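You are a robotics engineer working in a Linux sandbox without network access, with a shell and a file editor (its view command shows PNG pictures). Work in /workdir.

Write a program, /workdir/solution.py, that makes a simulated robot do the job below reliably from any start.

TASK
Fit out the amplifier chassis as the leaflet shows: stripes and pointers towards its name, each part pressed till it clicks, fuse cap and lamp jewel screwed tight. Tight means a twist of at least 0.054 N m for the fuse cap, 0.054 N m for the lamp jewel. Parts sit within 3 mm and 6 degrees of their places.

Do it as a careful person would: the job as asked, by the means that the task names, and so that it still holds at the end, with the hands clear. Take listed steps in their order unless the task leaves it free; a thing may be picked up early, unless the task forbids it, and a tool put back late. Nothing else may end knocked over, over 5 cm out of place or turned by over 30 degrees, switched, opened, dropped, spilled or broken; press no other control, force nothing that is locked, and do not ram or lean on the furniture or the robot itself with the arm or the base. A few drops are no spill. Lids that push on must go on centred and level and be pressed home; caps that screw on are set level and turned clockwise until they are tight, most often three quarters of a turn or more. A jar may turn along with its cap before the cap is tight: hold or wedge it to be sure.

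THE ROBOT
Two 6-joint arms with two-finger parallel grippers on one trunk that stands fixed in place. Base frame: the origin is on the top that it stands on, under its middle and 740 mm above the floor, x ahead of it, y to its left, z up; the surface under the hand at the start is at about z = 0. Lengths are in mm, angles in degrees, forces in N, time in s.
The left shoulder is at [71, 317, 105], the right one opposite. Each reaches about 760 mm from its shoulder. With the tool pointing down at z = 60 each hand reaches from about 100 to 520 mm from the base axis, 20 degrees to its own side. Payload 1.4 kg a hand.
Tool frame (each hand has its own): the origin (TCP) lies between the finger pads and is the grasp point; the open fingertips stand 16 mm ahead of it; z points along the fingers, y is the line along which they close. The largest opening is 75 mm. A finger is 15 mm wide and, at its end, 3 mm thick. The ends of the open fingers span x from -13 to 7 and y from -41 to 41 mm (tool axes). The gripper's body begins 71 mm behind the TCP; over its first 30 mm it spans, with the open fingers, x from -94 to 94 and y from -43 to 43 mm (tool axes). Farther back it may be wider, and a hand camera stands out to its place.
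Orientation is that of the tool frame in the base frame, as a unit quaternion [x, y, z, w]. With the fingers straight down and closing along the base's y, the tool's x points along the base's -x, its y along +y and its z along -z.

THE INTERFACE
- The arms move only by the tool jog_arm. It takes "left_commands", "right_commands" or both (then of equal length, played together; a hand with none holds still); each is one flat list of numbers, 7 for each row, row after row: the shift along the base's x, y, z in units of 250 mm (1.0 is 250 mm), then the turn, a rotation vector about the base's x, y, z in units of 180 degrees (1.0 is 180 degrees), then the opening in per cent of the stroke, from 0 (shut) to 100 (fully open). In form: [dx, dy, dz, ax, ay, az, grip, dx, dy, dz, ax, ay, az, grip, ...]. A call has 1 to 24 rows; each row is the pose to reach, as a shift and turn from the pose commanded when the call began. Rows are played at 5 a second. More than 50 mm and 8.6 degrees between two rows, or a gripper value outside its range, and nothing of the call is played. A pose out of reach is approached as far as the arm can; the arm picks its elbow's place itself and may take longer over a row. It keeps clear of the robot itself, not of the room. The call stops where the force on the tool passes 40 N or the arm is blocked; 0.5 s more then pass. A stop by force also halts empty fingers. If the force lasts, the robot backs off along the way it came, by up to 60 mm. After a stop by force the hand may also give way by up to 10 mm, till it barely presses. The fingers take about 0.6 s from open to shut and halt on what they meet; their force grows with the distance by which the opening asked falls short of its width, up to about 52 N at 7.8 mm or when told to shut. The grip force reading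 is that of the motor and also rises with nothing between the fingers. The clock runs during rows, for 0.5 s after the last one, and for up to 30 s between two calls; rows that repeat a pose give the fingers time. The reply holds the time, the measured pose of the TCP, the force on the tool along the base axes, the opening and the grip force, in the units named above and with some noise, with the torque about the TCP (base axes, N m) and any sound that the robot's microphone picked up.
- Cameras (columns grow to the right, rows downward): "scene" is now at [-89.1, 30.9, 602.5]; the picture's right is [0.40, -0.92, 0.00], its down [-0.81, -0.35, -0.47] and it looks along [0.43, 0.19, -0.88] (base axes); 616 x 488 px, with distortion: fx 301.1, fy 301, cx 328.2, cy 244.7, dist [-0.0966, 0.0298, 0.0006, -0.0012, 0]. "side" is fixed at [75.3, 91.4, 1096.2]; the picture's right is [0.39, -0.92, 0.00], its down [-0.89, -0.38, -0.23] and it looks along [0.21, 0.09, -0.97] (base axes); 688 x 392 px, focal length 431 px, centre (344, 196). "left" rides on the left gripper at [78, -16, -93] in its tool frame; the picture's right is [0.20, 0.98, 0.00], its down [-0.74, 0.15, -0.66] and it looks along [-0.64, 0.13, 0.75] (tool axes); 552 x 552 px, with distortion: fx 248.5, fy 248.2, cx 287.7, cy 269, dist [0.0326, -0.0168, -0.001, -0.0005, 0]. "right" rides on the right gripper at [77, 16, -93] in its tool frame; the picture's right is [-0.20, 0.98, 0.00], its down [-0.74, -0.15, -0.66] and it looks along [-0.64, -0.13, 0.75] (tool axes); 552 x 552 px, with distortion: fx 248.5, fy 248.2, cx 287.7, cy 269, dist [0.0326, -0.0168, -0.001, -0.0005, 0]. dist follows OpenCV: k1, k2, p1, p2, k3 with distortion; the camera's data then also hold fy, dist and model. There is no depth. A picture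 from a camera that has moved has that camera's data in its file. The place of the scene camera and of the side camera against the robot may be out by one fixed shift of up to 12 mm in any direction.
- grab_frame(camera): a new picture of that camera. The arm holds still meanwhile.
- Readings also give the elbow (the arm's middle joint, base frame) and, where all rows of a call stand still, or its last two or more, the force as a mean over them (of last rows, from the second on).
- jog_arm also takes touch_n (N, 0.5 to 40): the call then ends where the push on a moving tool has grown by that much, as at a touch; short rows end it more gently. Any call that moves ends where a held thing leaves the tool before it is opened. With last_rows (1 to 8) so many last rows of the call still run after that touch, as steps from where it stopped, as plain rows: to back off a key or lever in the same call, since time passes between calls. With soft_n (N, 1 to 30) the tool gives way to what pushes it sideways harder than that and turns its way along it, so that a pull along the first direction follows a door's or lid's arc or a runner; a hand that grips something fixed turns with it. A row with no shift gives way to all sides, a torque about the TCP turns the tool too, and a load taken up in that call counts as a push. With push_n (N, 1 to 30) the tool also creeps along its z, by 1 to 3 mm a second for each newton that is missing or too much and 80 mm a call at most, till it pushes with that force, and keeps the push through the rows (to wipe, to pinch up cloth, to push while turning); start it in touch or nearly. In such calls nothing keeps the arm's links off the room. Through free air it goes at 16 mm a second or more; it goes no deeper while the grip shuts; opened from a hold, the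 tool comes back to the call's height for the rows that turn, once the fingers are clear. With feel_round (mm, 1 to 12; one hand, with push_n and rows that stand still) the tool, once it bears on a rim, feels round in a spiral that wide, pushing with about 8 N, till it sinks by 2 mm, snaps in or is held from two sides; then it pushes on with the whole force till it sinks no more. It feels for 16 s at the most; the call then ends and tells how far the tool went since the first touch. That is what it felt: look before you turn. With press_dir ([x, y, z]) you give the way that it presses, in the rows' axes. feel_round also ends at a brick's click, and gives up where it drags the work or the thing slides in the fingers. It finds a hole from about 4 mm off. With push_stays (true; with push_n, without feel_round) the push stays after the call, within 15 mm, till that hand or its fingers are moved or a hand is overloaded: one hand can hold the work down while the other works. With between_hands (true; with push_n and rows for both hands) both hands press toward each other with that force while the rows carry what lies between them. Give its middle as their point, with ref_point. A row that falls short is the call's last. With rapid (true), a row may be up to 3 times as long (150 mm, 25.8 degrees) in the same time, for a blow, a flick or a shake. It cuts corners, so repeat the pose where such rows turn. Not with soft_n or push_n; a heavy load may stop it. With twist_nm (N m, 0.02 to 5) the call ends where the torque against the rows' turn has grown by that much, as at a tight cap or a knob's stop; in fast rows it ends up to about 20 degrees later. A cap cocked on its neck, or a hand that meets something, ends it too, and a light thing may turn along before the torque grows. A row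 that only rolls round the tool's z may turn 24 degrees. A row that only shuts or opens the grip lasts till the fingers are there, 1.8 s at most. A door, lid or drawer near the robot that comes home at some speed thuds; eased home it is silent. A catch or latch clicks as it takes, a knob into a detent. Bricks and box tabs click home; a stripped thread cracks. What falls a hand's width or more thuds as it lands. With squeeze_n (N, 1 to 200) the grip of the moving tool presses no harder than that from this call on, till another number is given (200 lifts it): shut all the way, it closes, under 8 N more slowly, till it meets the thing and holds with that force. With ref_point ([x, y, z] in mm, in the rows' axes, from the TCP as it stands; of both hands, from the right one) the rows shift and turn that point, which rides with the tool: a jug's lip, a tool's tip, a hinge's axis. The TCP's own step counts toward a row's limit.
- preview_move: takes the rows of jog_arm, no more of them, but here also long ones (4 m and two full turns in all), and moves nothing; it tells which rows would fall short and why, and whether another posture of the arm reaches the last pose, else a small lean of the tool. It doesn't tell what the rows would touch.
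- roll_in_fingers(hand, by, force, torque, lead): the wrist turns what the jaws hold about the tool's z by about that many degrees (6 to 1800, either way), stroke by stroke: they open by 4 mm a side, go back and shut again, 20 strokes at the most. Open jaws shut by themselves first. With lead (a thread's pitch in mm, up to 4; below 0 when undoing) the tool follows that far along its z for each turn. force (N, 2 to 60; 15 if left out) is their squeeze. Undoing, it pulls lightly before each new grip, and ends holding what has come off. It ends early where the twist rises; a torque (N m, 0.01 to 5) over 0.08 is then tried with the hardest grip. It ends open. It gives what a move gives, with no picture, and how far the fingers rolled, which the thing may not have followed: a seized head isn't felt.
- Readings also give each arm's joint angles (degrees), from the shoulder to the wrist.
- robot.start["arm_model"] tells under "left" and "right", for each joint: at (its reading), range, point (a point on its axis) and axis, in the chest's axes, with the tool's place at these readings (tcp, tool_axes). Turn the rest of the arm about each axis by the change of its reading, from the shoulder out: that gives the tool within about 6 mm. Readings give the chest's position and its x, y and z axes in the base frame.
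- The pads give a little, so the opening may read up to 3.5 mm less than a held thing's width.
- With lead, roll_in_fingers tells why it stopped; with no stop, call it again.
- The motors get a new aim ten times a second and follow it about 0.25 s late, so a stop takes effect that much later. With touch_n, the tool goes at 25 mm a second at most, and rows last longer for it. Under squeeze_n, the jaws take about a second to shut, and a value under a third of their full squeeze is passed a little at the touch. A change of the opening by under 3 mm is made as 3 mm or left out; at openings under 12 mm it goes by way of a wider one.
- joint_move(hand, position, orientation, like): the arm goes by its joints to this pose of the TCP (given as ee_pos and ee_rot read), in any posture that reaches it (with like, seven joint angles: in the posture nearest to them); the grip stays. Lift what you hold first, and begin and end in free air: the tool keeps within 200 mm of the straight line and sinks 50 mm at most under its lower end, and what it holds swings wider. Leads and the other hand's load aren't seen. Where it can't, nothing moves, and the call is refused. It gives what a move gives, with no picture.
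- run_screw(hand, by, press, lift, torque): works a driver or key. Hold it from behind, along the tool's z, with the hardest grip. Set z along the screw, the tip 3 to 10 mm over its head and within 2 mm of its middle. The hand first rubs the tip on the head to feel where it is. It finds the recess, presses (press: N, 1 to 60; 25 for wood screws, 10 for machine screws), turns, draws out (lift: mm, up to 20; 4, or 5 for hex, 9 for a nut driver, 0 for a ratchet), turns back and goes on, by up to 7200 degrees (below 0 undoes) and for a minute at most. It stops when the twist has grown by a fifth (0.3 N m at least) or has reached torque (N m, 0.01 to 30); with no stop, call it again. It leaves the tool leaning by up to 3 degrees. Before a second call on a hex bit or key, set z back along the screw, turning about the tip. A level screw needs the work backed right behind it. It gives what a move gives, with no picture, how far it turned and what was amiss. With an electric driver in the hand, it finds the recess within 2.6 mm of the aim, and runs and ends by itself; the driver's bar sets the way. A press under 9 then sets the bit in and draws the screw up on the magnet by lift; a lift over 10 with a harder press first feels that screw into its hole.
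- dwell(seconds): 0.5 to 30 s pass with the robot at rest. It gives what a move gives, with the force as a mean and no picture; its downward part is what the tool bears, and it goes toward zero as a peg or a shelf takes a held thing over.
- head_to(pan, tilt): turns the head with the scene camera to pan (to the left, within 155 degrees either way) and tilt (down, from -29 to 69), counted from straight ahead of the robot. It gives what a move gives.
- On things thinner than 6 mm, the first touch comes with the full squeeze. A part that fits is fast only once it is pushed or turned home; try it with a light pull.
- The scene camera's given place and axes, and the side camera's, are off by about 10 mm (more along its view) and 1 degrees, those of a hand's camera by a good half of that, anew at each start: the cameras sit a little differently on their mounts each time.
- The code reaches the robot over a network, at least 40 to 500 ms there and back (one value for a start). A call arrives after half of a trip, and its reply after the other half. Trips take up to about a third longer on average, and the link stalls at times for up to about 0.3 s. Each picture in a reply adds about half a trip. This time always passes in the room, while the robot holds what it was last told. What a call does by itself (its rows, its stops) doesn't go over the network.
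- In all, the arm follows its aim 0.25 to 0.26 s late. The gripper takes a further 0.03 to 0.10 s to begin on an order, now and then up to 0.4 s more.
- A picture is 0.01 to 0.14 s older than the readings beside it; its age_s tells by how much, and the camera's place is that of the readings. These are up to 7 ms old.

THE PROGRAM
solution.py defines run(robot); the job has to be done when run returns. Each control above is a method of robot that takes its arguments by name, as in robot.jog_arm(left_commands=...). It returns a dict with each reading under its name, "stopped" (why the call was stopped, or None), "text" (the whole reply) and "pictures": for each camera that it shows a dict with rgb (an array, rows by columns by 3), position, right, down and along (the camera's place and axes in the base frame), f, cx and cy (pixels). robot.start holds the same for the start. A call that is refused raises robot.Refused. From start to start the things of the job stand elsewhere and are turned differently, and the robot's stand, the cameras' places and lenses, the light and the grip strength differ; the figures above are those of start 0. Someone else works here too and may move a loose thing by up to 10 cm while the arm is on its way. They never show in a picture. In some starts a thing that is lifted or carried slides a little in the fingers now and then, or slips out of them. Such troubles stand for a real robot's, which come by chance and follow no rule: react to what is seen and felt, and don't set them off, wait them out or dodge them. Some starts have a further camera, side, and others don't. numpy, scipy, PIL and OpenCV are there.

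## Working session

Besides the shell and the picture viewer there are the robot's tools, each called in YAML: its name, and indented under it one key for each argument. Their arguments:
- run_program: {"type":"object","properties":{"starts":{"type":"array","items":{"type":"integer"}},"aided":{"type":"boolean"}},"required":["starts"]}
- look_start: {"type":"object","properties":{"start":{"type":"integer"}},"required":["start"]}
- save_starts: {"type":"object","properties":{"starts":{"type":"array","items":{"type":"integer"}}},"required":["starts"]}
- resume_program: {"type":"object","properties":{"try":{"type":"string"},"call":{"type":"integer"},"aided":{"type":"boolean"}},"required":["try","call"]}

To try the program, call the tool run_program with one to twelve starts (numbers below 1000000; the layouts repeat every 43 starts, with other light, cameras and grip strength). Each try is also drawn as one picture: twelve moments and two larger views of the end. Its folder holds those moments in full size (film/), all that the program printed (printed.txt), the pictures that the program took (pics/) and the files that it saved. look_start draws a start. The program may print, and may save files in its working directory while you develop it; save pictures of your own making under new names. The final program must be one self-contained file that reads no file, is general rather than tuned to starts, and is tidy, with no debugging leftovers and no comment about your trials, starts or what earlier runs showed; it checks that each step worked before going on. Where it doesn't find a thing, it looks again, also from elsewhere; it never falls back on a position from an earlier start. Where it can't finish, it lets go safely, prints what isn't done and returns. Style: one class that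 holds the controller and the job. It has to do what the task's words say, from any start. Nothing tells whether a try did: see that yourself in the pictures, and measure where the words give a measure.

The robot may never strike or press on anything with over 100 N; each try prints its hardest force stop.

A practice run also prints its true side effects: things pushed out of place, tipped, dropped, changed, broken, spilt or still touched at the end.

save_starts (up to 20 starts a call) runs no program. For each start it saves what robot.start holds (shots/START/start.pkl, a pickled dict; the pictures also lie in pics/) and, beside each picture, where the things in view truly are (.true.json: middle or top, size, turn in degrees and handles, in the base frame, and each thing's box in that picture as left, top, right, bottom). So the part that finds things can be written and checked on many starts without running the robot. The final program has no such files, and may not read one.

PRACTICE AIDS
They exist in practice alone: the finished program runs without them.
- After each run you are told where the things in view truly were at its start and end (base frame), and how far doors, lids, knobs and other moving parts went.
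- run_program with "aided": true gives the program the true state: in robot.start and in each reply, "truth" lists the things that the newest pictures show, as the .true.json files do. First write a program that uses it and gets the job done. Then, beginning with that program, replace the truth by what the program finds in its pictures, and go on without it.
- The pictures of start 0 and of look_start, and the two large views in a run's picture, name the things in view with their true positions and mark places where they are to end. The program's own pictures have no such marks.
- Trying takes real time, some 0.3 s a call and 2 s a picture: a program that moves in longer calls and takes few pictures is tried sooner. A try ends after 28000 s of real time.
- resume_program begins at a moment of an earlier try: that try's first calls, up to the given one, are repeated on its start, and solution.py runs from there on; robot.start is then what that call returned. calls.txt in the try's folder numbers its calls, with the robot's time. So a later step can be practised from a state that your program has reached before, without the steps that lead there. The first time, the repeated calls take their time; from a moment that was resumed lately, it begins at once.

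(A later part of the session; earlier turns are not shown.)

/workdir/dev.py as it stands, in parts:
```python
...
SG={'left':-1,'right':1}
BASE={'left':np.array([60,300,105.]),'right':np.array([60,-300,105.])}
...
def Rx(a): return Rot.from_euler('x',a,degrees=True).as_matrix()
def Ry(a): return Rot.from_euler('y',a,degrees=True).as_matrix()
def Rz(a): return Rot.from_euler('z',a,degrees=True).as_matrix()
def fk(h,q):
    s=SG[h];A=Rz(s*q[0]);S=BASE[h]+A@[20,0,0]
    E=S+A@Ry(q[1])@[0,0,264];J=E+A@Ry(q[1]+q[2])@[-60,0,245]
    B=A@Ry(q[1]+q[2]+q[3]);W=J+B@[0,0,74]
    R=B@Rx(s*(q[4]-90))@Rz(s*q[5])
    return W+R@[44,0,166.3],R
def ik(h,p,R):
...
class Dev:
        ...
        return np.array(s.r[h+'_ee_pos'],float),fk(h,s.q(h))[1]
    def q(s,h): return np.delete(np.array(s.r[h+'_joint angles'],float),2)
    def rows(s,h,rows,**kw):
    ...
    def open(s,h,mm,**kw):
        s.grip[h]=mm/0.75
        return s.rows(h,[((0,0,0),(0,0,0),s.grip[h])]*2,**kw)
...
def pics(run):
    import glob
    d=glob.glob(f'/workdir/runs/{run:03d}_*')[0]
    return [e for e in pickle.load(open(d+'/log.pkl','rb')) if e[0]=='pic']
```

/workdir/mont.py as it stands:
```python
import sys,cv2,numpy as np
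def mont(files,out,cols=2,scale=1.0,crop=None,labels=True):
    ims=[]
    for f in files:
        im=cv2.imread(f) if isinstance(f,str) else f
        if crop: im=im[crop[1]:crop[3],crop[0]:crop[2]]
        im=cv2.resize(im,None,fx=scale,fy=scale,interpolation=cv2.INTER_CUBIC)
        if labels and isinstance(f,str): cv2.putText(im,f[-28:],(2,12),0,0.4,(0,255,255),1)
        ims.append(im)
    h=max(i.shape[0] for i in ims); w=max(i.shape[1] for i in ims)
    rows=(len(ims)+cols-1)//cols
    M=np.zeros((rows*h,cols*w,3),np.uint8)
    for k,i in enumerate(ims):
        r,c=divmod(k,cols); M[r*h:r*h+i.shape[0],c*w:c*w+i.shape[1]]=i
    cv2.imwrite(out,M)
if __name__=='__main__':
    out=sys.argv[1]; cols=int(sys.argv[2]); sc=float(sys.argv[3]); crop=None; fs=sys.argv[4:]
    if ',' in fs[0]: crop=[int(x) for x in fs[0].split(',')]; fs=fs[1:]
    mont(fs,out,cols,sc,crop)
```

View /workdir/v/a.png

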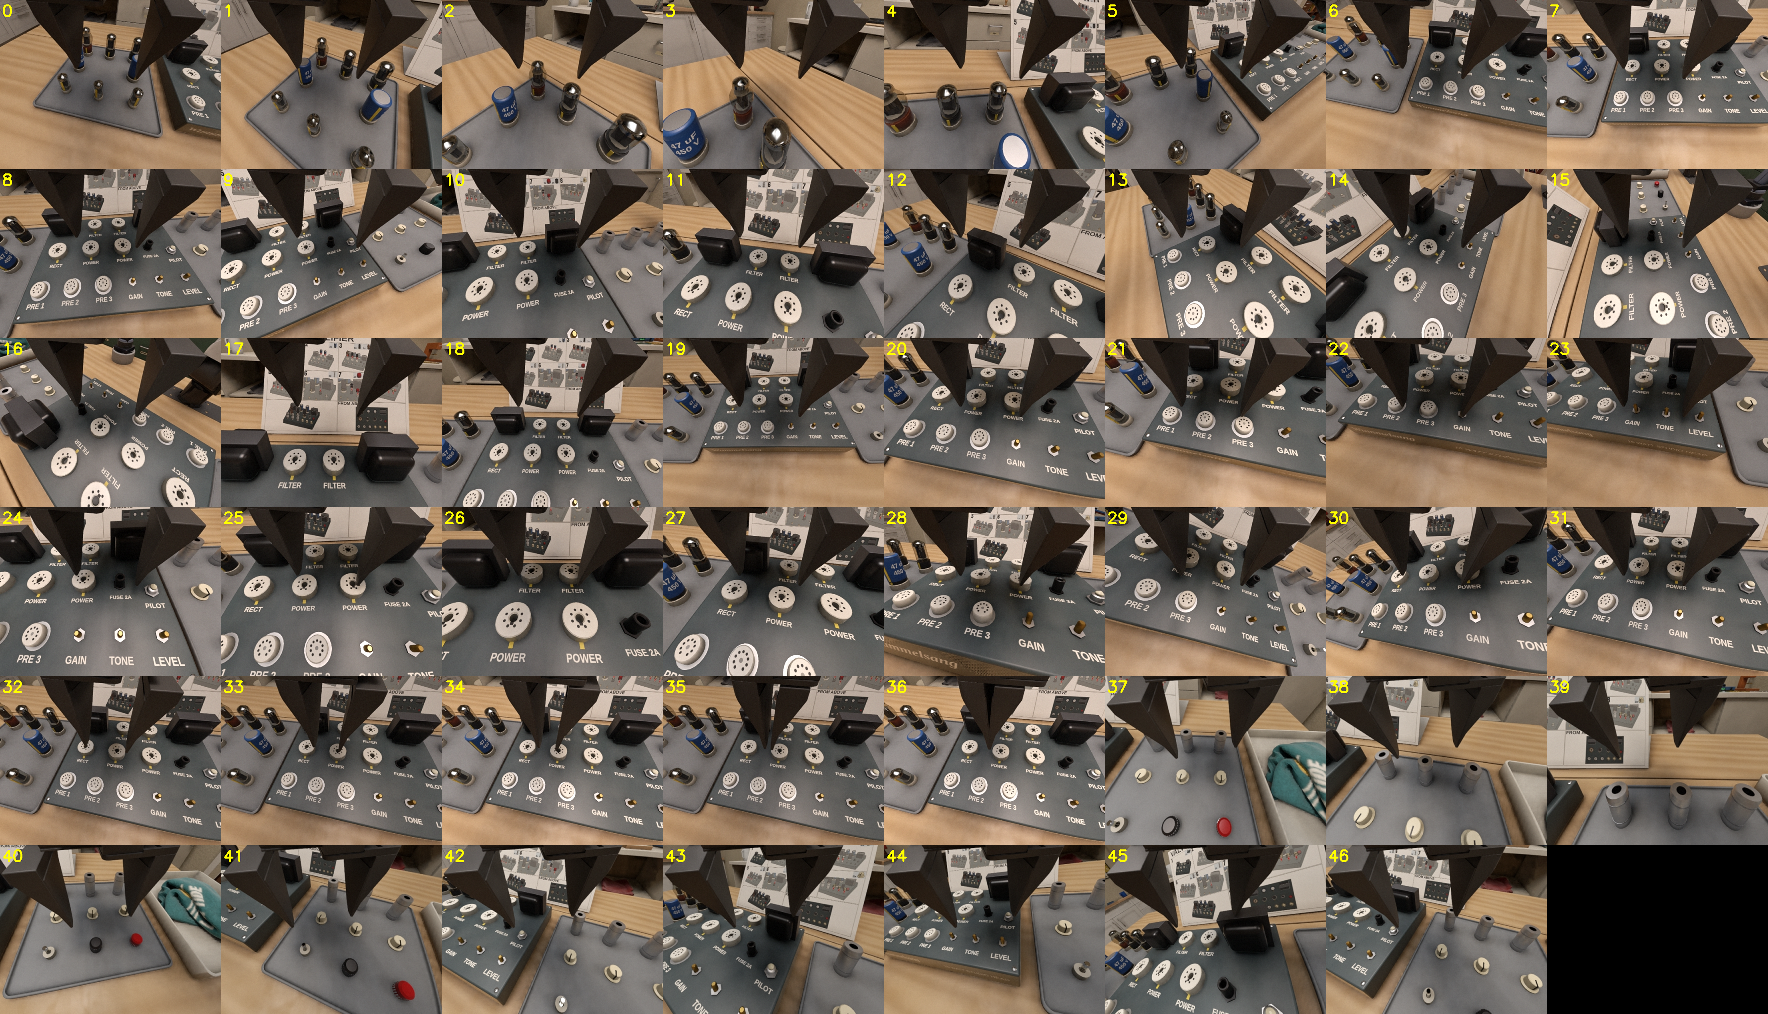

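View /workdir/v/b.png

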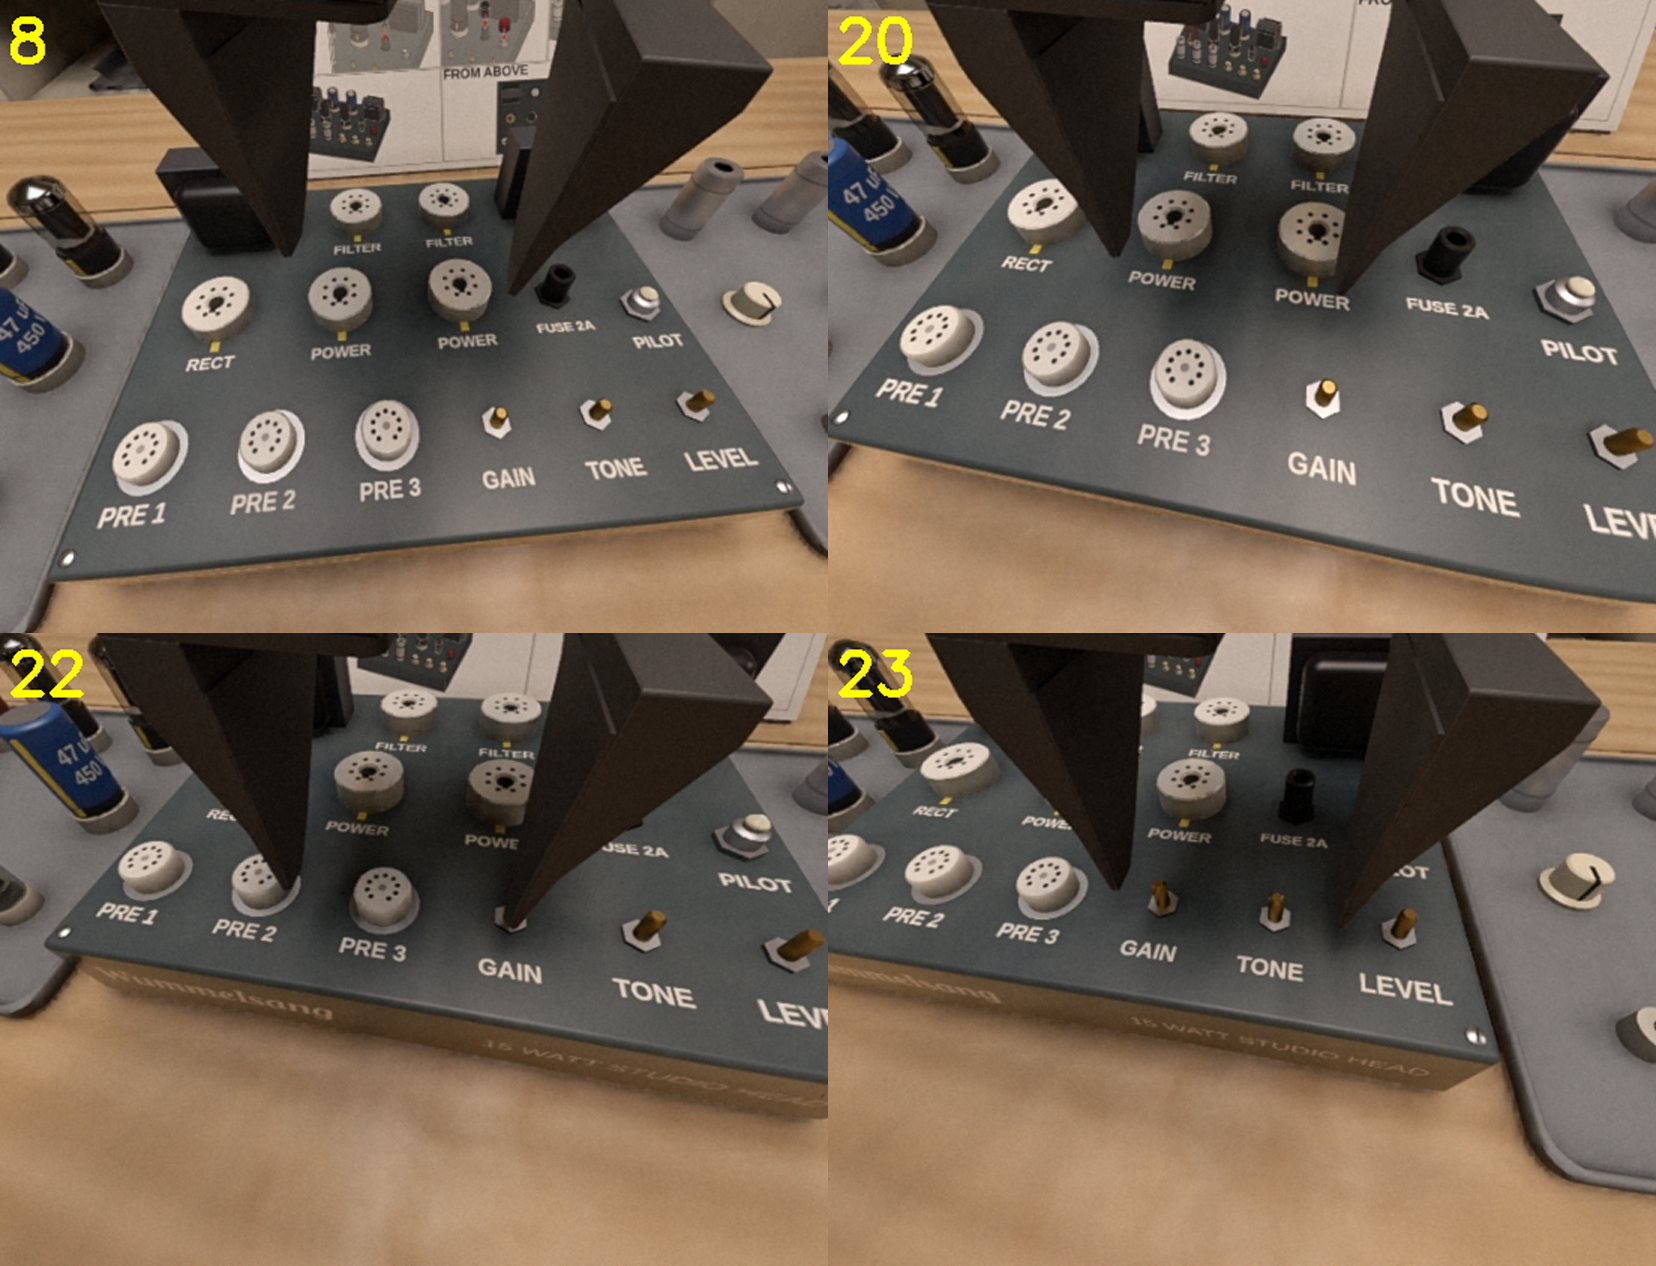

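```bash
cd /workdir; cat >> dev.py <<'E'
class Cam:
    def __init__(s,p,R=None,t=None):
        s.p=p;s.rgb=p['rgb'];s.R=np.array([p['right'],p['down'],p['along']],float).T if R is None else R
        if R is None:
            u,_,vt=np.linalg.svd(s.R);s.R=u@vt
        s.t=np.array(p['position'],float) if t is None else t
        s.f=np.array([p['f'],p.get('fy',p['f'])]);s.c=np.array([p['cx'],p['cy']]);s.d=np.array(p.get('dist',[0]*5),float)
        s.K=np.array([[s.f[0],0,s.c[0]],[0,s.f[1],s.c[1]],[0,0,1]])
    def proj(s,X):
        Y=(np.asarray(X,float)-s.t)@s.R;z=np.maximum(Y[...,2],1e-3);x=np.clip(Y[...,0]/z,-1.7,1.7);y=np.clip(Y[...,1]/z,-1.7,1.7)
        r2=x*x+y*y;k1,k2,p1,p2,k3=s.d;g=1+r2*(k1+r2*(k2+r2*k3))
        return np.stack([x*g+2*p1*x*y+p2*(r2+2*x*x),y*g+p1*(r2+2*y*y)+2*p2*x*y],-1)*s.f+s.c
    def ray(s,uv):
        n=cv2.undistortPointsIter(np.array(uv,float).reshape(-1,1,2),s.K,s.d,None,None,(3,20,1e-9)).reshape(-1,2)
        d=np.c_[n,np.ones(len(n))]@s.R.T;return d/np.linalg.norm(d,axis=1)[:,None]
    def plane(s,uv,z):
        d=s.ray(uv);return s.t+d*((z-s.t[2])/d[:,2])[:,None]
    def ortho(s,x0,x1,y0,y1,z,res=0.5,img=None):
        """picture rows: x from x1 down to x0; columns: y from y1 to y0"""
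        X,Y=np.meshgrid(np.arange(x1,x0,-res),np.arange(y1,y0,-res),indexing='ij')
        uv=s.proj(np.stack([X,Y,X*0+z],-1)).astype(np.float32)
        return cv2.remap(s.rgb if img is None else img,uv[...,0],uv[...,1],cv2.INTER_CUBIC)
def fingermask(rgb_list):
    a=np.array([cv2.cvtColor(r,cv2.COLOR_RGB2GRAY) for r in rgb_list]);m=(np.percentile(a,85,axis=0)<75).astype(np.uint8)
    return m
E
cat > sfm.py <<'E'
from dev import *
from scipy.optimize import least_squares
P=pics(6);idx=list(range(6,33))+[43,44,45]
C={i:Cam(P[i][3]) for i in idx}
FM={}
for h in SG:
    m=fingermask([e[3]['rgb'] for e in P if e[1]==h and not e[2].startswith('open')]);m[:215]=0;m[415:]=1
    FM[h]=cv2.dilate(cv2.morphologyEx(m,cv2.MORPH_OPEN,np.ones((3,3))),np.ones((9,9)))
idx.remove(32)
Z=45;box=(220,470,40,360);res=0.5
def toW(px): return np.c_[box[1]-px[:,1]*res,box[3]-px[:,0]*res,np.full(len(px),Z)]
def orth(i):
    g=cv2.cvtColor(C[i].rgb,cv2.COLOR_RGB2GRAY);v=(1-FM[P[i][1]]);v[:2]=0;v[-2:]=0;v[:,:2]=0;v[:,-2:]=0
    return C[i].ortho(*box,Z,res,g),C[i].ortho(*box,Z,res,v*255)>250
ref,rv=orth(8)
cv2.imwrite('v/a.png',cv2.resize(ref,None,fx=2,fy=2))
pickle.dump(FM,open('fm.pkl','wb'))
E
python3 sfm.py
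```

```text
(no output)
```

View /workdir/v/a.png

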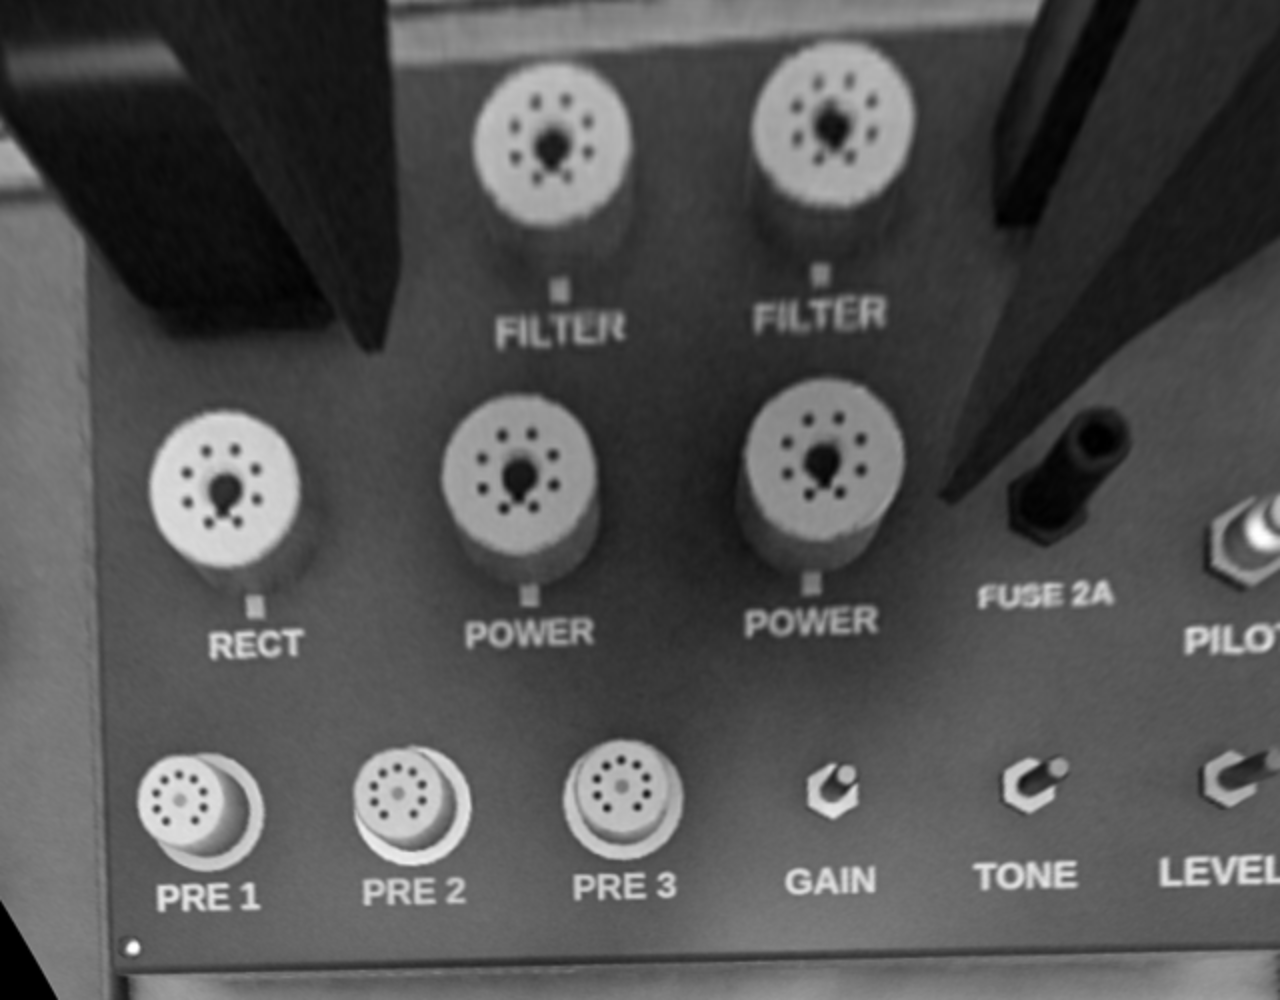

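```bash
cd /workdir; cat >> sfm.py <<'E'
lab=[('FILTER',561,331,36),('FILTER',820,315,36),('RECT',256,644,27),('POWER',529,633,36),('POWER',811,622,36),('FUSE 2A',1045,595,37),('PILOT',1245,638,33),('PRE 1',208,898,29),('PRE 2',414,892,29),('PRE 3',624,886,29),('GAIN',830,881,26),('TONE',1025,876,29),('LEVEL',1222,871,34)]
F=[np.array([470-v/4,360-u/4,Z]) for n,u,v,w in lab];SZ=[(6,w/2+1) for *_,w in lab];names=[l[0] for l in lab]
for u,v in [(553,145),(833,124),(225,490),(520,475),(824,460),(180,801),(398,794),(622,787)]:
    X=np.array([470-v/4,360-u/4,Z]);F.append(C[8].plane(C[8].proj(X),Z+12)[0]);SZ.append((12,12) if v<700 else (8,8));names.append('sock')
F=np.array(F);G={i:cv2.cvtColor(C[i].rgb,cv2.COLOR_RGB2GRAY).astype(np.float32) for i in idx}
V={}
for i in idx:
    v=(1-FM[P[i][1]]).astype(np.float32);v[:3]=0;v[-3:]=0;v[:,:3]=0;v[:,-3:]=0;V[i]=v
R0=0.25
def patch(i,k,m,img):
    x,y,z=F[k];a,b=SZ[k];a+=m;b+=m
    X,Y=np.meshgrid(x+np.arange(round(a/R0),-round(a/R0)-1,-1)*R0,y+np.arange(round(b/R0),-round(b/R0)-1,-1)*R0,indexing='ij')
    uv=C[i].proj(np.stack([X,Y,X*0+z],-1)).astype(np.float32)
    return cv2.remap(img,uv[...,0],uv[...,1],cv2.INTER_CUBIC)
def norm(a): return (a-a.mean())/(a.std()+1e-6)
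T=[norm(patch(8,k,0,G[8])) for k in range(len(F))]
def peak(S):
    r,c=np.unravel_index(S.argmax(),S.shape)
    if not(0<r<S.shape[0]-1 and 0<c<S.shape[1]-1): return None
    dr=(S[r-1,c]-S[r+1,c])/(2*(S[r-1,c]-2*S[r,c]+S[r+1,c]));dc=(S[r,c-1]-S[r,c+1])/(2*(S[r,c-1]-2*S[r,c]+S[r,c+1]))
    return S[r,c],np.array([-(r+dr-(S.shape[0]-1)/2)*R0,-(c+dc-(S.shape[1]-1)/2)*R0,0])
def obs(i,m,thr):
    o=[]
    for k in range(len(F)):
        if patch(i,k,0,V[i]).min()<0.9: continue
        p=peak(cv2.matchTemplate(patch(i,k,m,G[i]),T[k],cv2.TM_CCOEFF_NORMED))
        if p and p[0]>thr: o.append((k,C[i].proj(F[k]+p[1]),p[0]))
    return o
def setpose(i,x): C[i].R=Rot.from_rotvec(x[:3]).as_matrix();C[i].t=x[3:].copy()
def getpose(i): return np.r_[Rot.from_matrix(C[i].R).as_rotvec(),C[i].t]
for i in idx:
    Ss=[cv2.dilate(cv2.matchTemplate(patch(i,k,25,G[i]),T[k],cv2.TM_CCOEFF_NORMED),np.ones((17,17))).clip(0.3) for k in range(len(F))]
    S=cv2.GaussianBlur(sum(Ss),(0,0),4);C[i].t=C[i].t-peak(S)[1]
    for m in (9,4,2):
        o=obs(i,m,0.55);x0=getpose(i)
        def f(x):
            setpose(i,x);return np.r_[(C[i].proj(F[[k for k,*_ in o]])-np.array([u for _,u,_ in o])).ravel(),(x-x0)*[10,10,10,.05,.05,.05]]
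        s=least_squares(f,x0,loss='cauchy');setpose(i,s.x)
    print(i,len(o),np.median(np.abs(s.fun[:-6])).round(2),end=' | ')
for it in range(5):
    O={i:obs(i,2,0.7) for i in idx}
    if it<4:
      for k in range(len(F)):
        T[k]=norm(np.mean([norm(patch(i,k,0,G[i])) for i in idx if any(a==k for a,*_ in O[i])],0))
    O={i:obs(i,2,0.8) for i in idx}
    use=[i for i in idx if len(O[i])>=5];F0=F.copy()
    def f(x):
        F[:]=x[:F.size].reshape(-1,3);F[:13,2]=Z;r=[]
        for n,i in enumerate(use):
            setpose(i,x[F.size+6*n:][:6]);r.append((C[i].proj(F[[k for k,*_ in O[i]]])-np.array([u for _,u,_ in O[i]])).ravel())
        # gauge: PRE 1 .. LEVEL row along y, 5 x 50 mm apart, centred on y=200
        r.append(10*np.array([F[7:13,1].mean()-200,np.polyfit(np.arange(6),F[7:13,1],1)[0]+50,np.polyfit(np.arange(6),F[7:13,0],1)[0],F[7:13,0].mean()-250]))
        return np.concatenate(r)
    s=least_squares(f,np.r_[F.ravel(),np.concatenate([getpose(i) for i in use])],loss='soft_l1',f_scale=0.3,x_scale='jac',max_nfev=15);f(s.x)
    print('\nrms',np.sqrt(np.mean(s.fun**2)),len(use),len(s.fun))
for n,x in zip(names,F): print(n,x)
pickle.dump(({i:(C[i].R,C[i].t) for i in use},F,T,SZ,names,O),open('sfm.pkl','wb'))
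for i in use:
    c0=Cam(P[i][3]);print(i,len(O[i]),C[i].t-c0.t,np.degrees(Rot.from_matrix(C[i].R@c0.R.T).as_rotvec()),np.delete(P[i][4][P[i][1]+'_joint angles'],2))
box=(220,470,30,370)
st=[]
for i in use:
    a=C[i].ortho(*box,Z,0.25,G[i]);v=C[i].ortho(*box,Z,0.25,V[i])>0.99;a[~v]=np.nan;st.append(a)
cv2.imwrite('v/a.png',np.nan_to_num(np.nanmedian(st,0)))
E
time python3 sfm.py 2>&1 | grep -v Warn
```

```text
[ WARN:0@23.418] global loadsave.cpp:1063 imwrite_ Unsupported depth image for selected encoder is fallbacked to CV_8U.
6 12 0.22 | 7 15 0.13 | 8 21 0.0 | 9 14 0.25 | 10 10 0.39 | 11 8 0.36 | 12 7 0.6 | 13 14 0.45 | 14 12 0.38 | 15 14 0.92 | 16 12 0.76 | 17 4 0.18 | 18 12 0.18 | 19 19 0.17 | 20 16 0.19 | 21 9 0.24 | 22 13 0.27 | 23 14 0.32 | 24 10 0.23 | 25 10 0.33 | 26 7 0.35 | 27 9 0.35 | 28 12 0.13 | 29 15 0.09 | 30 13 0.41 | 31 15 0.22 | 43 2 0.0 | 44 2 0.0 | 45 1 0.0 | 
rms 5.601565718384754 25 618

rms 1.1240887908475992 25 636

rms 0.3468197267809756 25 636

rms 0.049122590707163294 25 636

rms 0.03440004901634488 25 636
FILTER [386.2  235.04  45.  ]
FILTER [386.45 172.31  45.  ]
RECT [313.07 313.83  45.  ]
POWER [313.12 244.63  45.  ]
POWER [313.15 175.48  45.  ]
FUSE 2A [317.35 119.36  45.  ]
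PILOT [305.17  72.83  45.  ]
PRE 1 [249.88 328.11  45.  ]
PRE 2 [250.07 274.98  45.  ]
PRE 3 [250.11 222.2   45.  ]
GAIN [250.01 171.62  45.  ]
TONE [250.01 124.74  45.  ]
LEVEL [249.93  78.36  45.  ]
sock [415.45 234.5   58.9 ]
sock [415.68 171.79  59.02]
sock [342.01 312.81  59.04]
sock [342.01 243.84  59.08]
sock [342.28 175.4   59.04]
sock [271.22 328.03  56.23]
sock [271.19 275.11  56.22]
sock [271.21 222.22  56.13]
6 12 [ 5.55 10.62 -0.03] [ 1.34  1.98 -1.17] [  0.2  -8.6 106.6  81.6  89.8   0.3]
7 15 [ 6.2  10.19  0.56] [ 1.88  1.58 -1.19] [12.5 -0.9 99.9 81.3 90.1  2.7]
8 21 [ 6.29 10.64 -0.06] [ 2.46  1.36 -1.07] [21.6  2.6 95.7 77.2 90.4  6.7]
9 14 [ 7.94 11.07 -0.11] [ 2.99  0.62 -0.91] [36.7  6.7 91.1 77.  90.9  6.9]
10 10 [ 6.31  9.67 -1.69] [ 2.88  1.04 -1.1 ] [30.9  9.6 87.8 67.9 92.5  9.5]
11 9 [ 5.66  8.25 -2.19] [ 2.52  1.67 -1.05] [17.3 10.1 87.2 68.  94.3 16.6]
12 7 [ 5.37  7.37 -2.77] [ 1.79  1.97 -1.16] [ 4.1  7.6 90.  68.9 96.2 23.4]
13 13 [ 3.89  5.75 -4.39] [ 1.95  2.16 -1.52] [ 0.9  6.1 93.6 80.4 90.6 50.9]
14 12 [10.4   8.99  2.35] [ 2.36  0.96 -1.09] [ 30.5  10.9  89.2  80.7  90.1 -38.2]
15 14 [11.76  6.74  1.3 ] [ 2.55  1.3  -1.14] [ 34.2  10.8  89.3  79.9  89.8 -75.7]
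16 14 [10.4   3.96 -2.94] [ 2.67  1.79 -1.31] [  32.2    2.    99.    78.9   89.7 -117.7]
18 12 [ 5.91 10.6  -1.14] [ 2.57  1.34 -0.81] [20.   2.2 84.5 78.5 92.9 10.2]
19 19 [ 6.05 11.21 -0.6 ] [ 2.58  1.07 -1.21] [24.8 -3.  98.9 83.9 90.2 14.8]
20 16 [ 5.79  9.42 -1.79] [ 2.46  1.33 -1.47] [ 19.5   6.1 103.4  70.3  89.8  18.9]
21 9 [ 5.73  8.99 -1.11] [ 1.87  1.84 -1.42] [  9.    0.3 113.2  67.3  90.    9.7]
22 13 [ 5.76 10.75 -2.34] [ 2.45  1.41 -0.98] [ 22.1  -1.2 115.   66.   90.   22.2]
23 14 [ 6.54 10.86 -4.31] [ 2.83  0.28 -1.24] [ 35.    5.8 107.3  66.3  89.9  34.7]
24 11 [ 6.76  8.77 -2.22] [ 2.65  0.76 -1.41] [29.9 19.6 88.7 71.9 90.  20.1]
25 11 [ 7.07  8.35 -0.68] [ 2.27  1.46 -1.37] [18.3 16.2 93.9 70.3 90.3  8.2]
26 6 [ 6.68  7.84 -1.62] [ 2.37  1.78 -1.16] [16.7 16.1 93.3 61.1 91.   6.7]
27 9 [ 5.92  8.83 -1.47] [ 1.45  1.96 -1.04] [  7.9   3.4 105.5  59.6  90.4   7.3]
28 12 [ 5.56 12.32 -5.47] [ 2.7   1.64 -0.46] [ 24.6 -14.9 123.8  49.6 100.7  23.3]
29 15 [ 5.51  6.58 -2.66] [ 2.16  1.6  -1.03] [  9.1   2.2 110.4  63.5  70.6   9.8]
30 13 [ 7.48 11.13 -0.37] [ 2.52  1.   -1.54] [ 28.6  14.5  96.3  78.9 107.   30.1]
31 15 [ 5.89  9.02 -1.9 ] [ 2.5   1.35 -1.44] [ 20.    7.5 102.5  70.7  90.6  19.9]
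real	0m23.598s
user	0m27.041s
sys	0m1.163s
```

View /workdir/v/a.png

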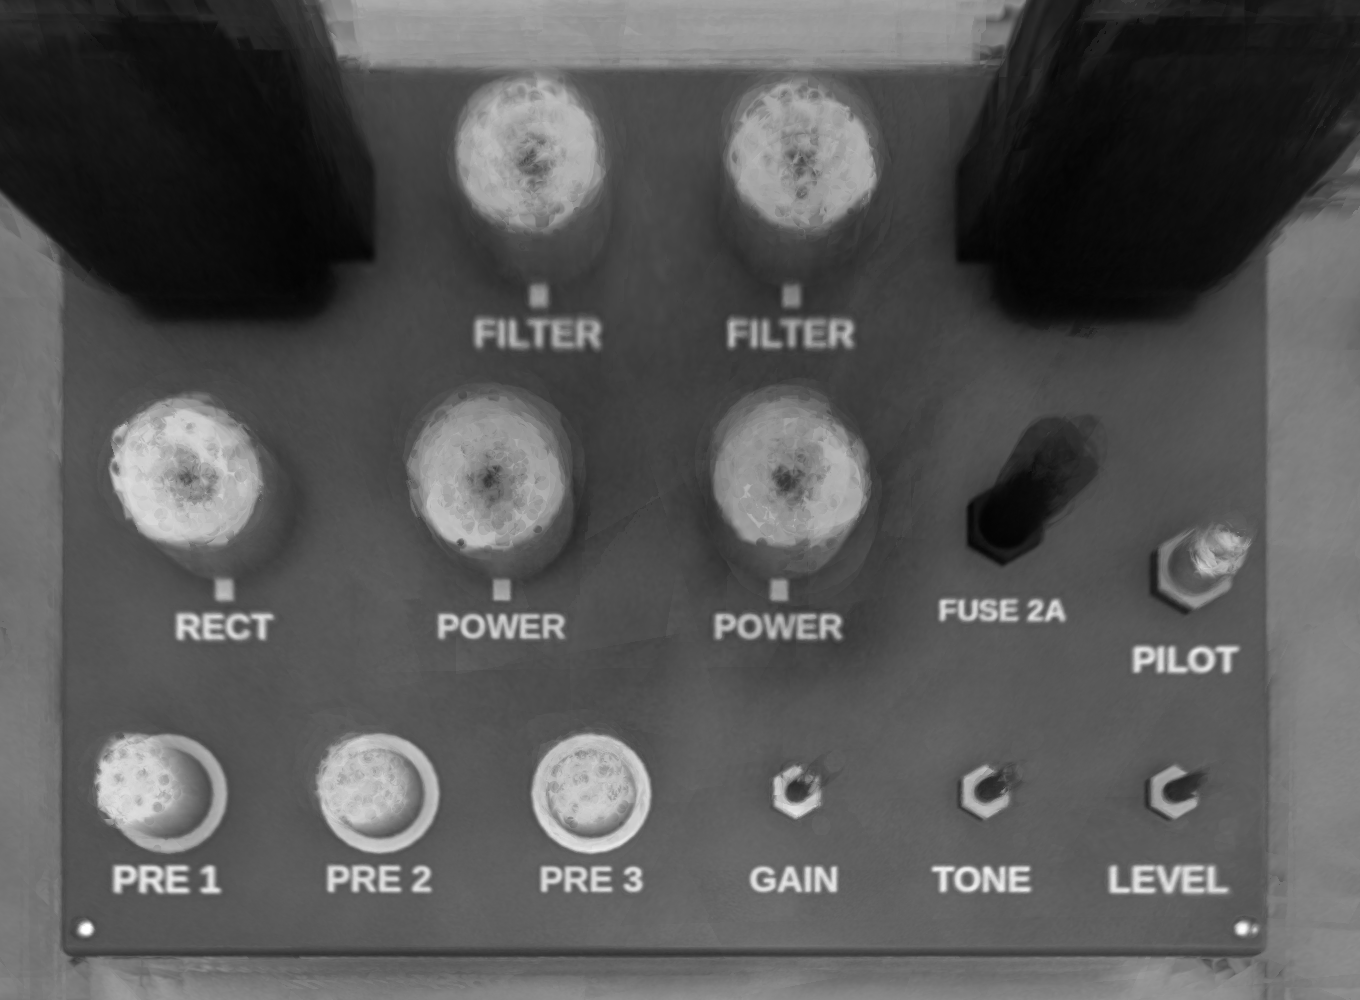

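```bash
cd /workdir; cat > err.py <<'E'
from dev import *
from scipy.optimize import least_squares
P=pics(6);poses,F,T,SZ,names,O=pickle.load(open('sfm.pkl','rb'))
HE={'left':(np.array([78.1,-16.2,-93.4]),Rot.from_euler('xyz',[-41.08,0,78.3],degrees=True).as_matrix()),'right':(np.array([77.6,16.1,-93.8]),Rot.from_euler('xyz',[-41.08,0,101.7],degrees=True).as_matrix())}
use=list(poses);h='left'
Q=[];QR=[]
for i in use:
    c=Cam(P[i][3]);R=c.R@HE[h][1].T;p=c.t-R@HE[h][0];Q.append(ik(h,p,R));QR.append(np.delete(P[i][4]['left_joint angles'],2))
Q=np.array(Q);QR=np.array(QR);print('q from cam - q read',(Q-QR).mean(0),(Q-QR).std(0))
def chain(h,q):
    s=SG[h];A=Rz(s*q[0]);S=BASE[h]+A@[20,0,0]
    E=S+A@Ry(q[1])@[0,0,264];J=E+A@Ry(q[1]+q[2])@[-60,0,245]
    B=A@Ry(q[1]+q[2]+q[3]);W=J+B@[0,0,74];R=B@Rx(s*(q[4]-90))@Rz(s*q[5])
    pts=[BASE[h],S,E,J,W,W];ax=[np.array([0,0,s]),A[:,1],A[:,1],A[:,1],s*B[:,0],s*R[:,2]]
    return pts,ax,W,R
def tau(h,q):
    pts,ax,W,R=chain(h,q);S,E,J=pts[1:4]
    ms=[(1,1.47,(S+E)/2),(2,0.98,(E+J)/2),(3,0.47,(J+W)/2),(4,0.4,W),(5,0.65,W+R@[0,0,80])]
    return np.array([sum(np.cross(c-pts[j],[0,0,-9.81*m])@ax[j] for k,m,c in ms if k>=j)/1000 for j in range(6)])
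TA=np.array([tau(h,q) for q in Q])
prev=[np.delete(P[i-1][4]['left_joint angles'],2) for i in use];DIR=np.sign(QR-prev)
def model(x,n,opt):
    q=Q[n]+x[0:6]
    if 'sag' in opt: q=q+x[17:23]*TA[n]
    if 'lash' in opt: q=q+x[23:29]*np.tanh(TA[n]/0.1)
    if 'dir' in opt: q=q+x[29:35]*DIR[n]
    if 'gain' in opt: q=q+x[35:41]*(Q[n]-Q.mean(0))/57.3
    p,R=fk(h,q);t=p+R@(HE[h][0]+x[6:9]);Rc=R@Rot.from_rotvec(np.radians(x[9:12])).as_matrix()@HE[h][1]
    if 'base' in opt:
        Bm=Rot.from_rotvec(np.radians([x[41],x[42],0])).as_matrix();t=Bm@(t-BASE[h])+BASE[h];Rc=Bm@Rc
    return t,Rc
def res(x,opt):
    r=[];c0=np.array([340,200,45.]);Y=Rz(x[15])
    for n,i in enumerate(use):
        t,Rc=model(x,n,opt);Rt,tt=poses[i];tt=c0+x[12:15]+Y@(tt-c0)*(1+x[16]/100);Rt=Y@Rt
        # compare at the TCP
        v=HE[h][1].T@(-HE[h][0]);r.append(np.r_[t+Rc@v-tt-Rt@v,3*np.degrees(Rot.from_matrix(Rc@Rt.T).as_rotvec())])
    return np.array(r)
if __name__=='__main__':
  for opt in [(),('sag',),('sag','lash'),('sag','dir'),('sag','gain'),('sag','base'),('sag','lash','dir','gain','base')]:
    s=least_squares(lambda x:np.r_[res(x,opt).ravel(),x*0.05],np.zeros(43));r=res(s.x,opt);x=s.x
    print(opt,'rms mm',r[:,:3].std(0),'deg',r[:,3:].std(0)/3);print('   off',x[:6],'he',x[6:12],'ch',x[12:17],'sag',x[17:23],'\n   lash',x[23:29],'dir',x[29:35],'gain',x[35:41],x[41:])
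E
python3 err.py
```

```text
q from cam - q read [ 0.06 -0.02  0.05  0.01  0.06  0.03] [0.1  0.08 0.09 0.08 0.11 0.09]
() rms mm [0.47 0.52 0.29] deg [0.19 0.17 0.16]
   off [-1.   -0.56  0.3   2.86  1.72 -0.62] he [-0.76  0.61  0.72  0.08 -0.45 -0.47] ch [-13.6    4.22   8.42   2.1   -1.67] sag [0. 0. 0. 0. 0. 0.] 
   lash [0. 0. 0. 0. 0. 0.] dir [0. 0. 0. 0. 0. 0.] gain [0. 0. 0. 0. 0. 0.] [0. 0.]
('sag',) rms mm [0.41 0.44 0.2 ] deg [0.18 0.14 0.16]
   off [-0.97 -0.86  0.11  2.67  1.74 -0.56] he [-0.89  0.61  3.7   0.09 -0.48 -0.48] ch [-14.03   4.38   5.05   2.14  -1.78] sag [0.   0.03 0.09 0.71 0.55 0.  ] 
   lash [0. 0. 0. 0. 0. 0.] dir [0. 0. 0. 0. 0. 0.] gain [0. 0. 0. 0. 0. 0.] [0. 0.]
('sag', 'lash') rms mm [0.41 0.44 0.2 ] deg [0.18 0.14 0.16]
   off [-0.97 -0.44  0.05  2.67  1.74 -0.56] he [-0.89  0.6   3.7   0.1  -0.48 -0.48] ch [-14.05   4.38   5.06   2.14  -1.78] sag [-0.    0.03  0.09  0.72  1.08 -0.  ] 
   lash [-0.   -0.44  0.05 -0.   -0.09  0.  ] dir [0. 0. 0. 0. 0. 0.] gain [0. 0. 0. 0. 0. 0.] [0. 0.]
('sag', 'dir') rms mm [0.24 0.2  0.19] deg [0.18 0.1  0.07]
   off [-1.03 -0.57 -0.2   2.77  1.7  -0.7 ] he [-1.04  0.64  2.82  0.06 -0.47 -0.37] ch [-12.99   4.04   6.4    1.92  -1.81] sag [0.   0.02 0.09 0.54 0.6  0.  ] 
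   lash [-0. -0. -0. -0. -0.  0.] dir [-0.14 -0.03 -0.02 -0.06 -0.02 -0.03] gain [0. 0. 0. 0. 0. 0.] [0. 0.]
('sag', 'gain') rms mm [0.38 0.43 0.19] deg [0.19 0.12 0.15]
   off [-0.95  0.64 -1.69  2.92  1.76 -0.57] he [-0.79  0.6   4.45  0.1  -0.48 -0.49] ch [-12.2    3.73   4.94   2.12  -1.63] sag [ 0.   -0.16  0.32  0.55  2.61 -0.  ] 
   lash [-0.  0.  0.  0. -0. -0.] dir [-0. -0.  0. -0. -0. -0.] gain [-0.41  1.47  0.19 -0.03  0.92  0.01] [0. 0.]
('sag', 'base') rms mm [0.4  0.43 0.21] deg [0.12 0.14 0.16]
   off [-0.99 -0.05  0.37  2.73  1.71 -0.56] he [-0.72  0.57  4.42  0.03 -0.58 -0.45] ch [-14.39   4.51   4.84   2.13  -1.79] sag [ 0.    0.04  0.04  0.83  1.26 -0.  ] 
   lash [-0.  0. -0. -0.  0.  0.] dir [ 0.  0.  0.  0.  0. -0.] gain [ 0.  0. -0.  0.  0.  0.] [-0.31 -0.81]
('sag', 'lash', 'dir', 'gain', 'base') rms mm [0.23 0.18 0.19] deg [0.12 0.08 0.07]
   off [-1.08  0.39 -0.34  2.87  1.56 -0.71] he [-0.43  0.55  4.08  0.   -0.55 -0.35] ch [-12.3    3.77   5.19   1.95  -1.44] sag [-0.   -0.02  0.13  0.63 -0.33  0.  ] 
   lash [-0.    0.39 -0.34  0.03 -0.21  0.  ] dir [-0.14 -0.02 -0.02 -0.06 -0.01 -0.02] gain [-0.07  0.45  0.29  0.24 -1.52 -0.01] [-0.25 -0.87]
```

```bash
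cd /workdir; cat > lab.py <<'E'
from dev import *
from PIL import Image,ImageDraw,ImageFont
from mont import mont
poses,F,T,SZ,names,O=pickle.load(open('sfm.pkl','rb'))
def hershey(t,w,h,shape,th):
    im=np.zeros((120,700),np.uint8);cv2.putText(im,t,(20,90),cv2.FONT_HERSHEY_SIMPLEX,3,255,th,cv2.LINE_AA);return im
def pil(t,w,h,shape,th):
    im=Image.new('L',(700,140));ImageDraw.Draw(im).text((20,10),t,fill=255,font=ImageFont.load_default(90),stroke_width=th);return np.array(im)
out=[]
for k in range(13):
    t=T[k].astype(np.float32);b=t>(t.max()+np.percentile(t,20))/2
    ys,xs=np.nonzero(b);h=(ys.max()-ys.min()+1)/4;w=(xs.max()-xs.min()+1)/4;o=[]
    row=[t]
    for fn,ths in ((hershey,(9,13)),(pil,(2,4))):
        for th in ths:
            im=fn(names[k],w,h,t.shape,th);x,y,ww,hh=cv2.boundingRect((im>100).astype(np.uint8));im=cv2.resize(im[y:y+hh,x:x+ww],(int(w*4),int(h*4)),interpolation=cv2.INTER_AREA)
            im=cv2.GaussianBlur(cv2.copyMakeBorder(im,6,6,3,3,0).astype(np.float32),(0,0),1.6)
            S=cv2.matchTemplate(cv2.copyMakeBorder(t,8,8,8,8,cv2.BORDER_REPLICATE),im,cv2.TM_CCOEFF_NORMED);o.append(S.max())
    print(names[k],w,h,np.array(o))
for k in (13,15,16,18,20): out.append(cv2.normalize(T[k],None,0,255,cv2.NORM_MINMAX).astype(np.uint8))
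P=pics(6)
def C(i): return Cam(P[i][3],*poses[i])
ims=[C(26).ortho(320,364,222,266,59.05,0.11),C(15).ortho(393,437,212,256,59,0.11),C(25).ortho(249,293,200,244,56.2,0.11),C(24).ortho(249,293,100,144,62,0.11)]
mont([i[:,:,::-1] for i in ims],'v/a.png',4,1)
E
python3 lab.py
```

```text
FILTER 31.25 7.25 [0.9  0.95 0.85 0.92]
FILTER 31.25 7.0 [0.91 0.95 0.86 0.93]
RECT 24.0 6.5 [0.93 0.96 0.9  0.91]
POWER 31.5 6.25 [0.89 0.9  0.91 0.94]
POWER 31.5 6.5 [0.88 0.9  0.9  0.94]
FUSE 2A 31.5 5.75 [0.75 0.83 0.93 0.96]
PILOT 26.0 6.5 [0.9  0.94 0.93 0.96]
PRE 1 26.75 7.0 [0.72 0.76 0.81 0.89]
PRE 2 26.0 6.75 [0.78 0.82 0.95 0.95]
PRE 3 25.25 6.5 [0.78 0.82 0.94 0.92]
GAIN 21.5 6.25 [0.9  0.89 0.94 0.92]
TONE 24.25 6.5 [0.94 0.95 0.97 0.98]
LEVEL 29.5 7.0 [0.94 0.96 0.95 0.97]
```

View /workdir/v/a.png

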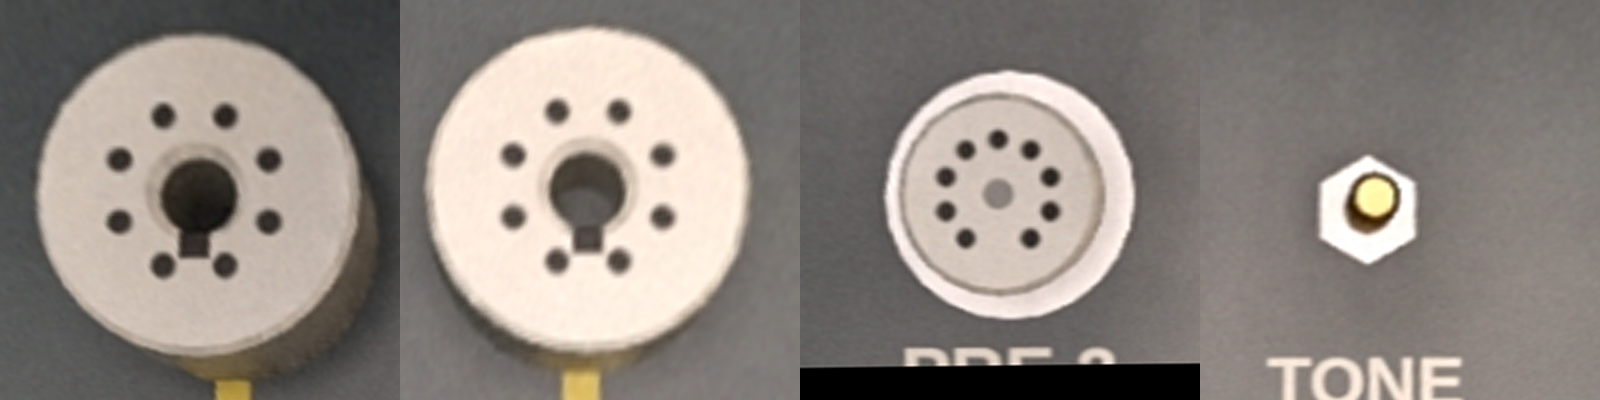

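```bash
cd /workdir; python3 - <<'E'
from dev import *
from mont import mont
ims=[]
for h in SG:
    A=np.array([cv2.imread(f'shots/{s}/pics/000_{h}.png') for s in range(60)])
    ims.append(A.mean(0).astype(np.uint8)[190:470]); 
    ims.append(np.percentile(A,90,axis=0).astype(np.uint8)[190:470])
mont([(255*(i/255.)**0.6).astype(np.uint8) for i in ims],'v/a.png',2,1.5)
import json,glob
S=set()
for f in glob.glob('shots/*/pics/*.true.json'):
    for t in json.load(open(f))['things']:
        if not t['tilt']: S.add((t['name'],tuple(t['size']),tuple(t['foot_top_z'])))
for s in sorted(S): print(s)
E
```

```text
('control knob', (27.0, 27.0, 20.0), (5.0, 25.0))
('filter capacitor', (33.0, 33.0, 74.0), (5.0, 80.0))
('filter capacitor', (33.0, 33.0, 74.0), (7.0, 81.0))
('fuse cap', (22.0, 22.0, 25.0), (5.0, 30.0))
('glass fuse', (6.0, 6.0, 32.0), (5.0, 37.0))
('lamp jewel', (22.0, 22.0, 20.0), (5.0, 25.0))
('power valve', (32.0, 32.0, 88.0), (7.0, 95.0))
('preamp valve', (21.0, 21.0, 58.0), (9.0, 67.0))
('rectifier valve', (39.0, 39.0, 98.0), (7.0, 105.0))
('valve shield', (27.0, 27.0, 64.0), (5.0, 70.0))
```

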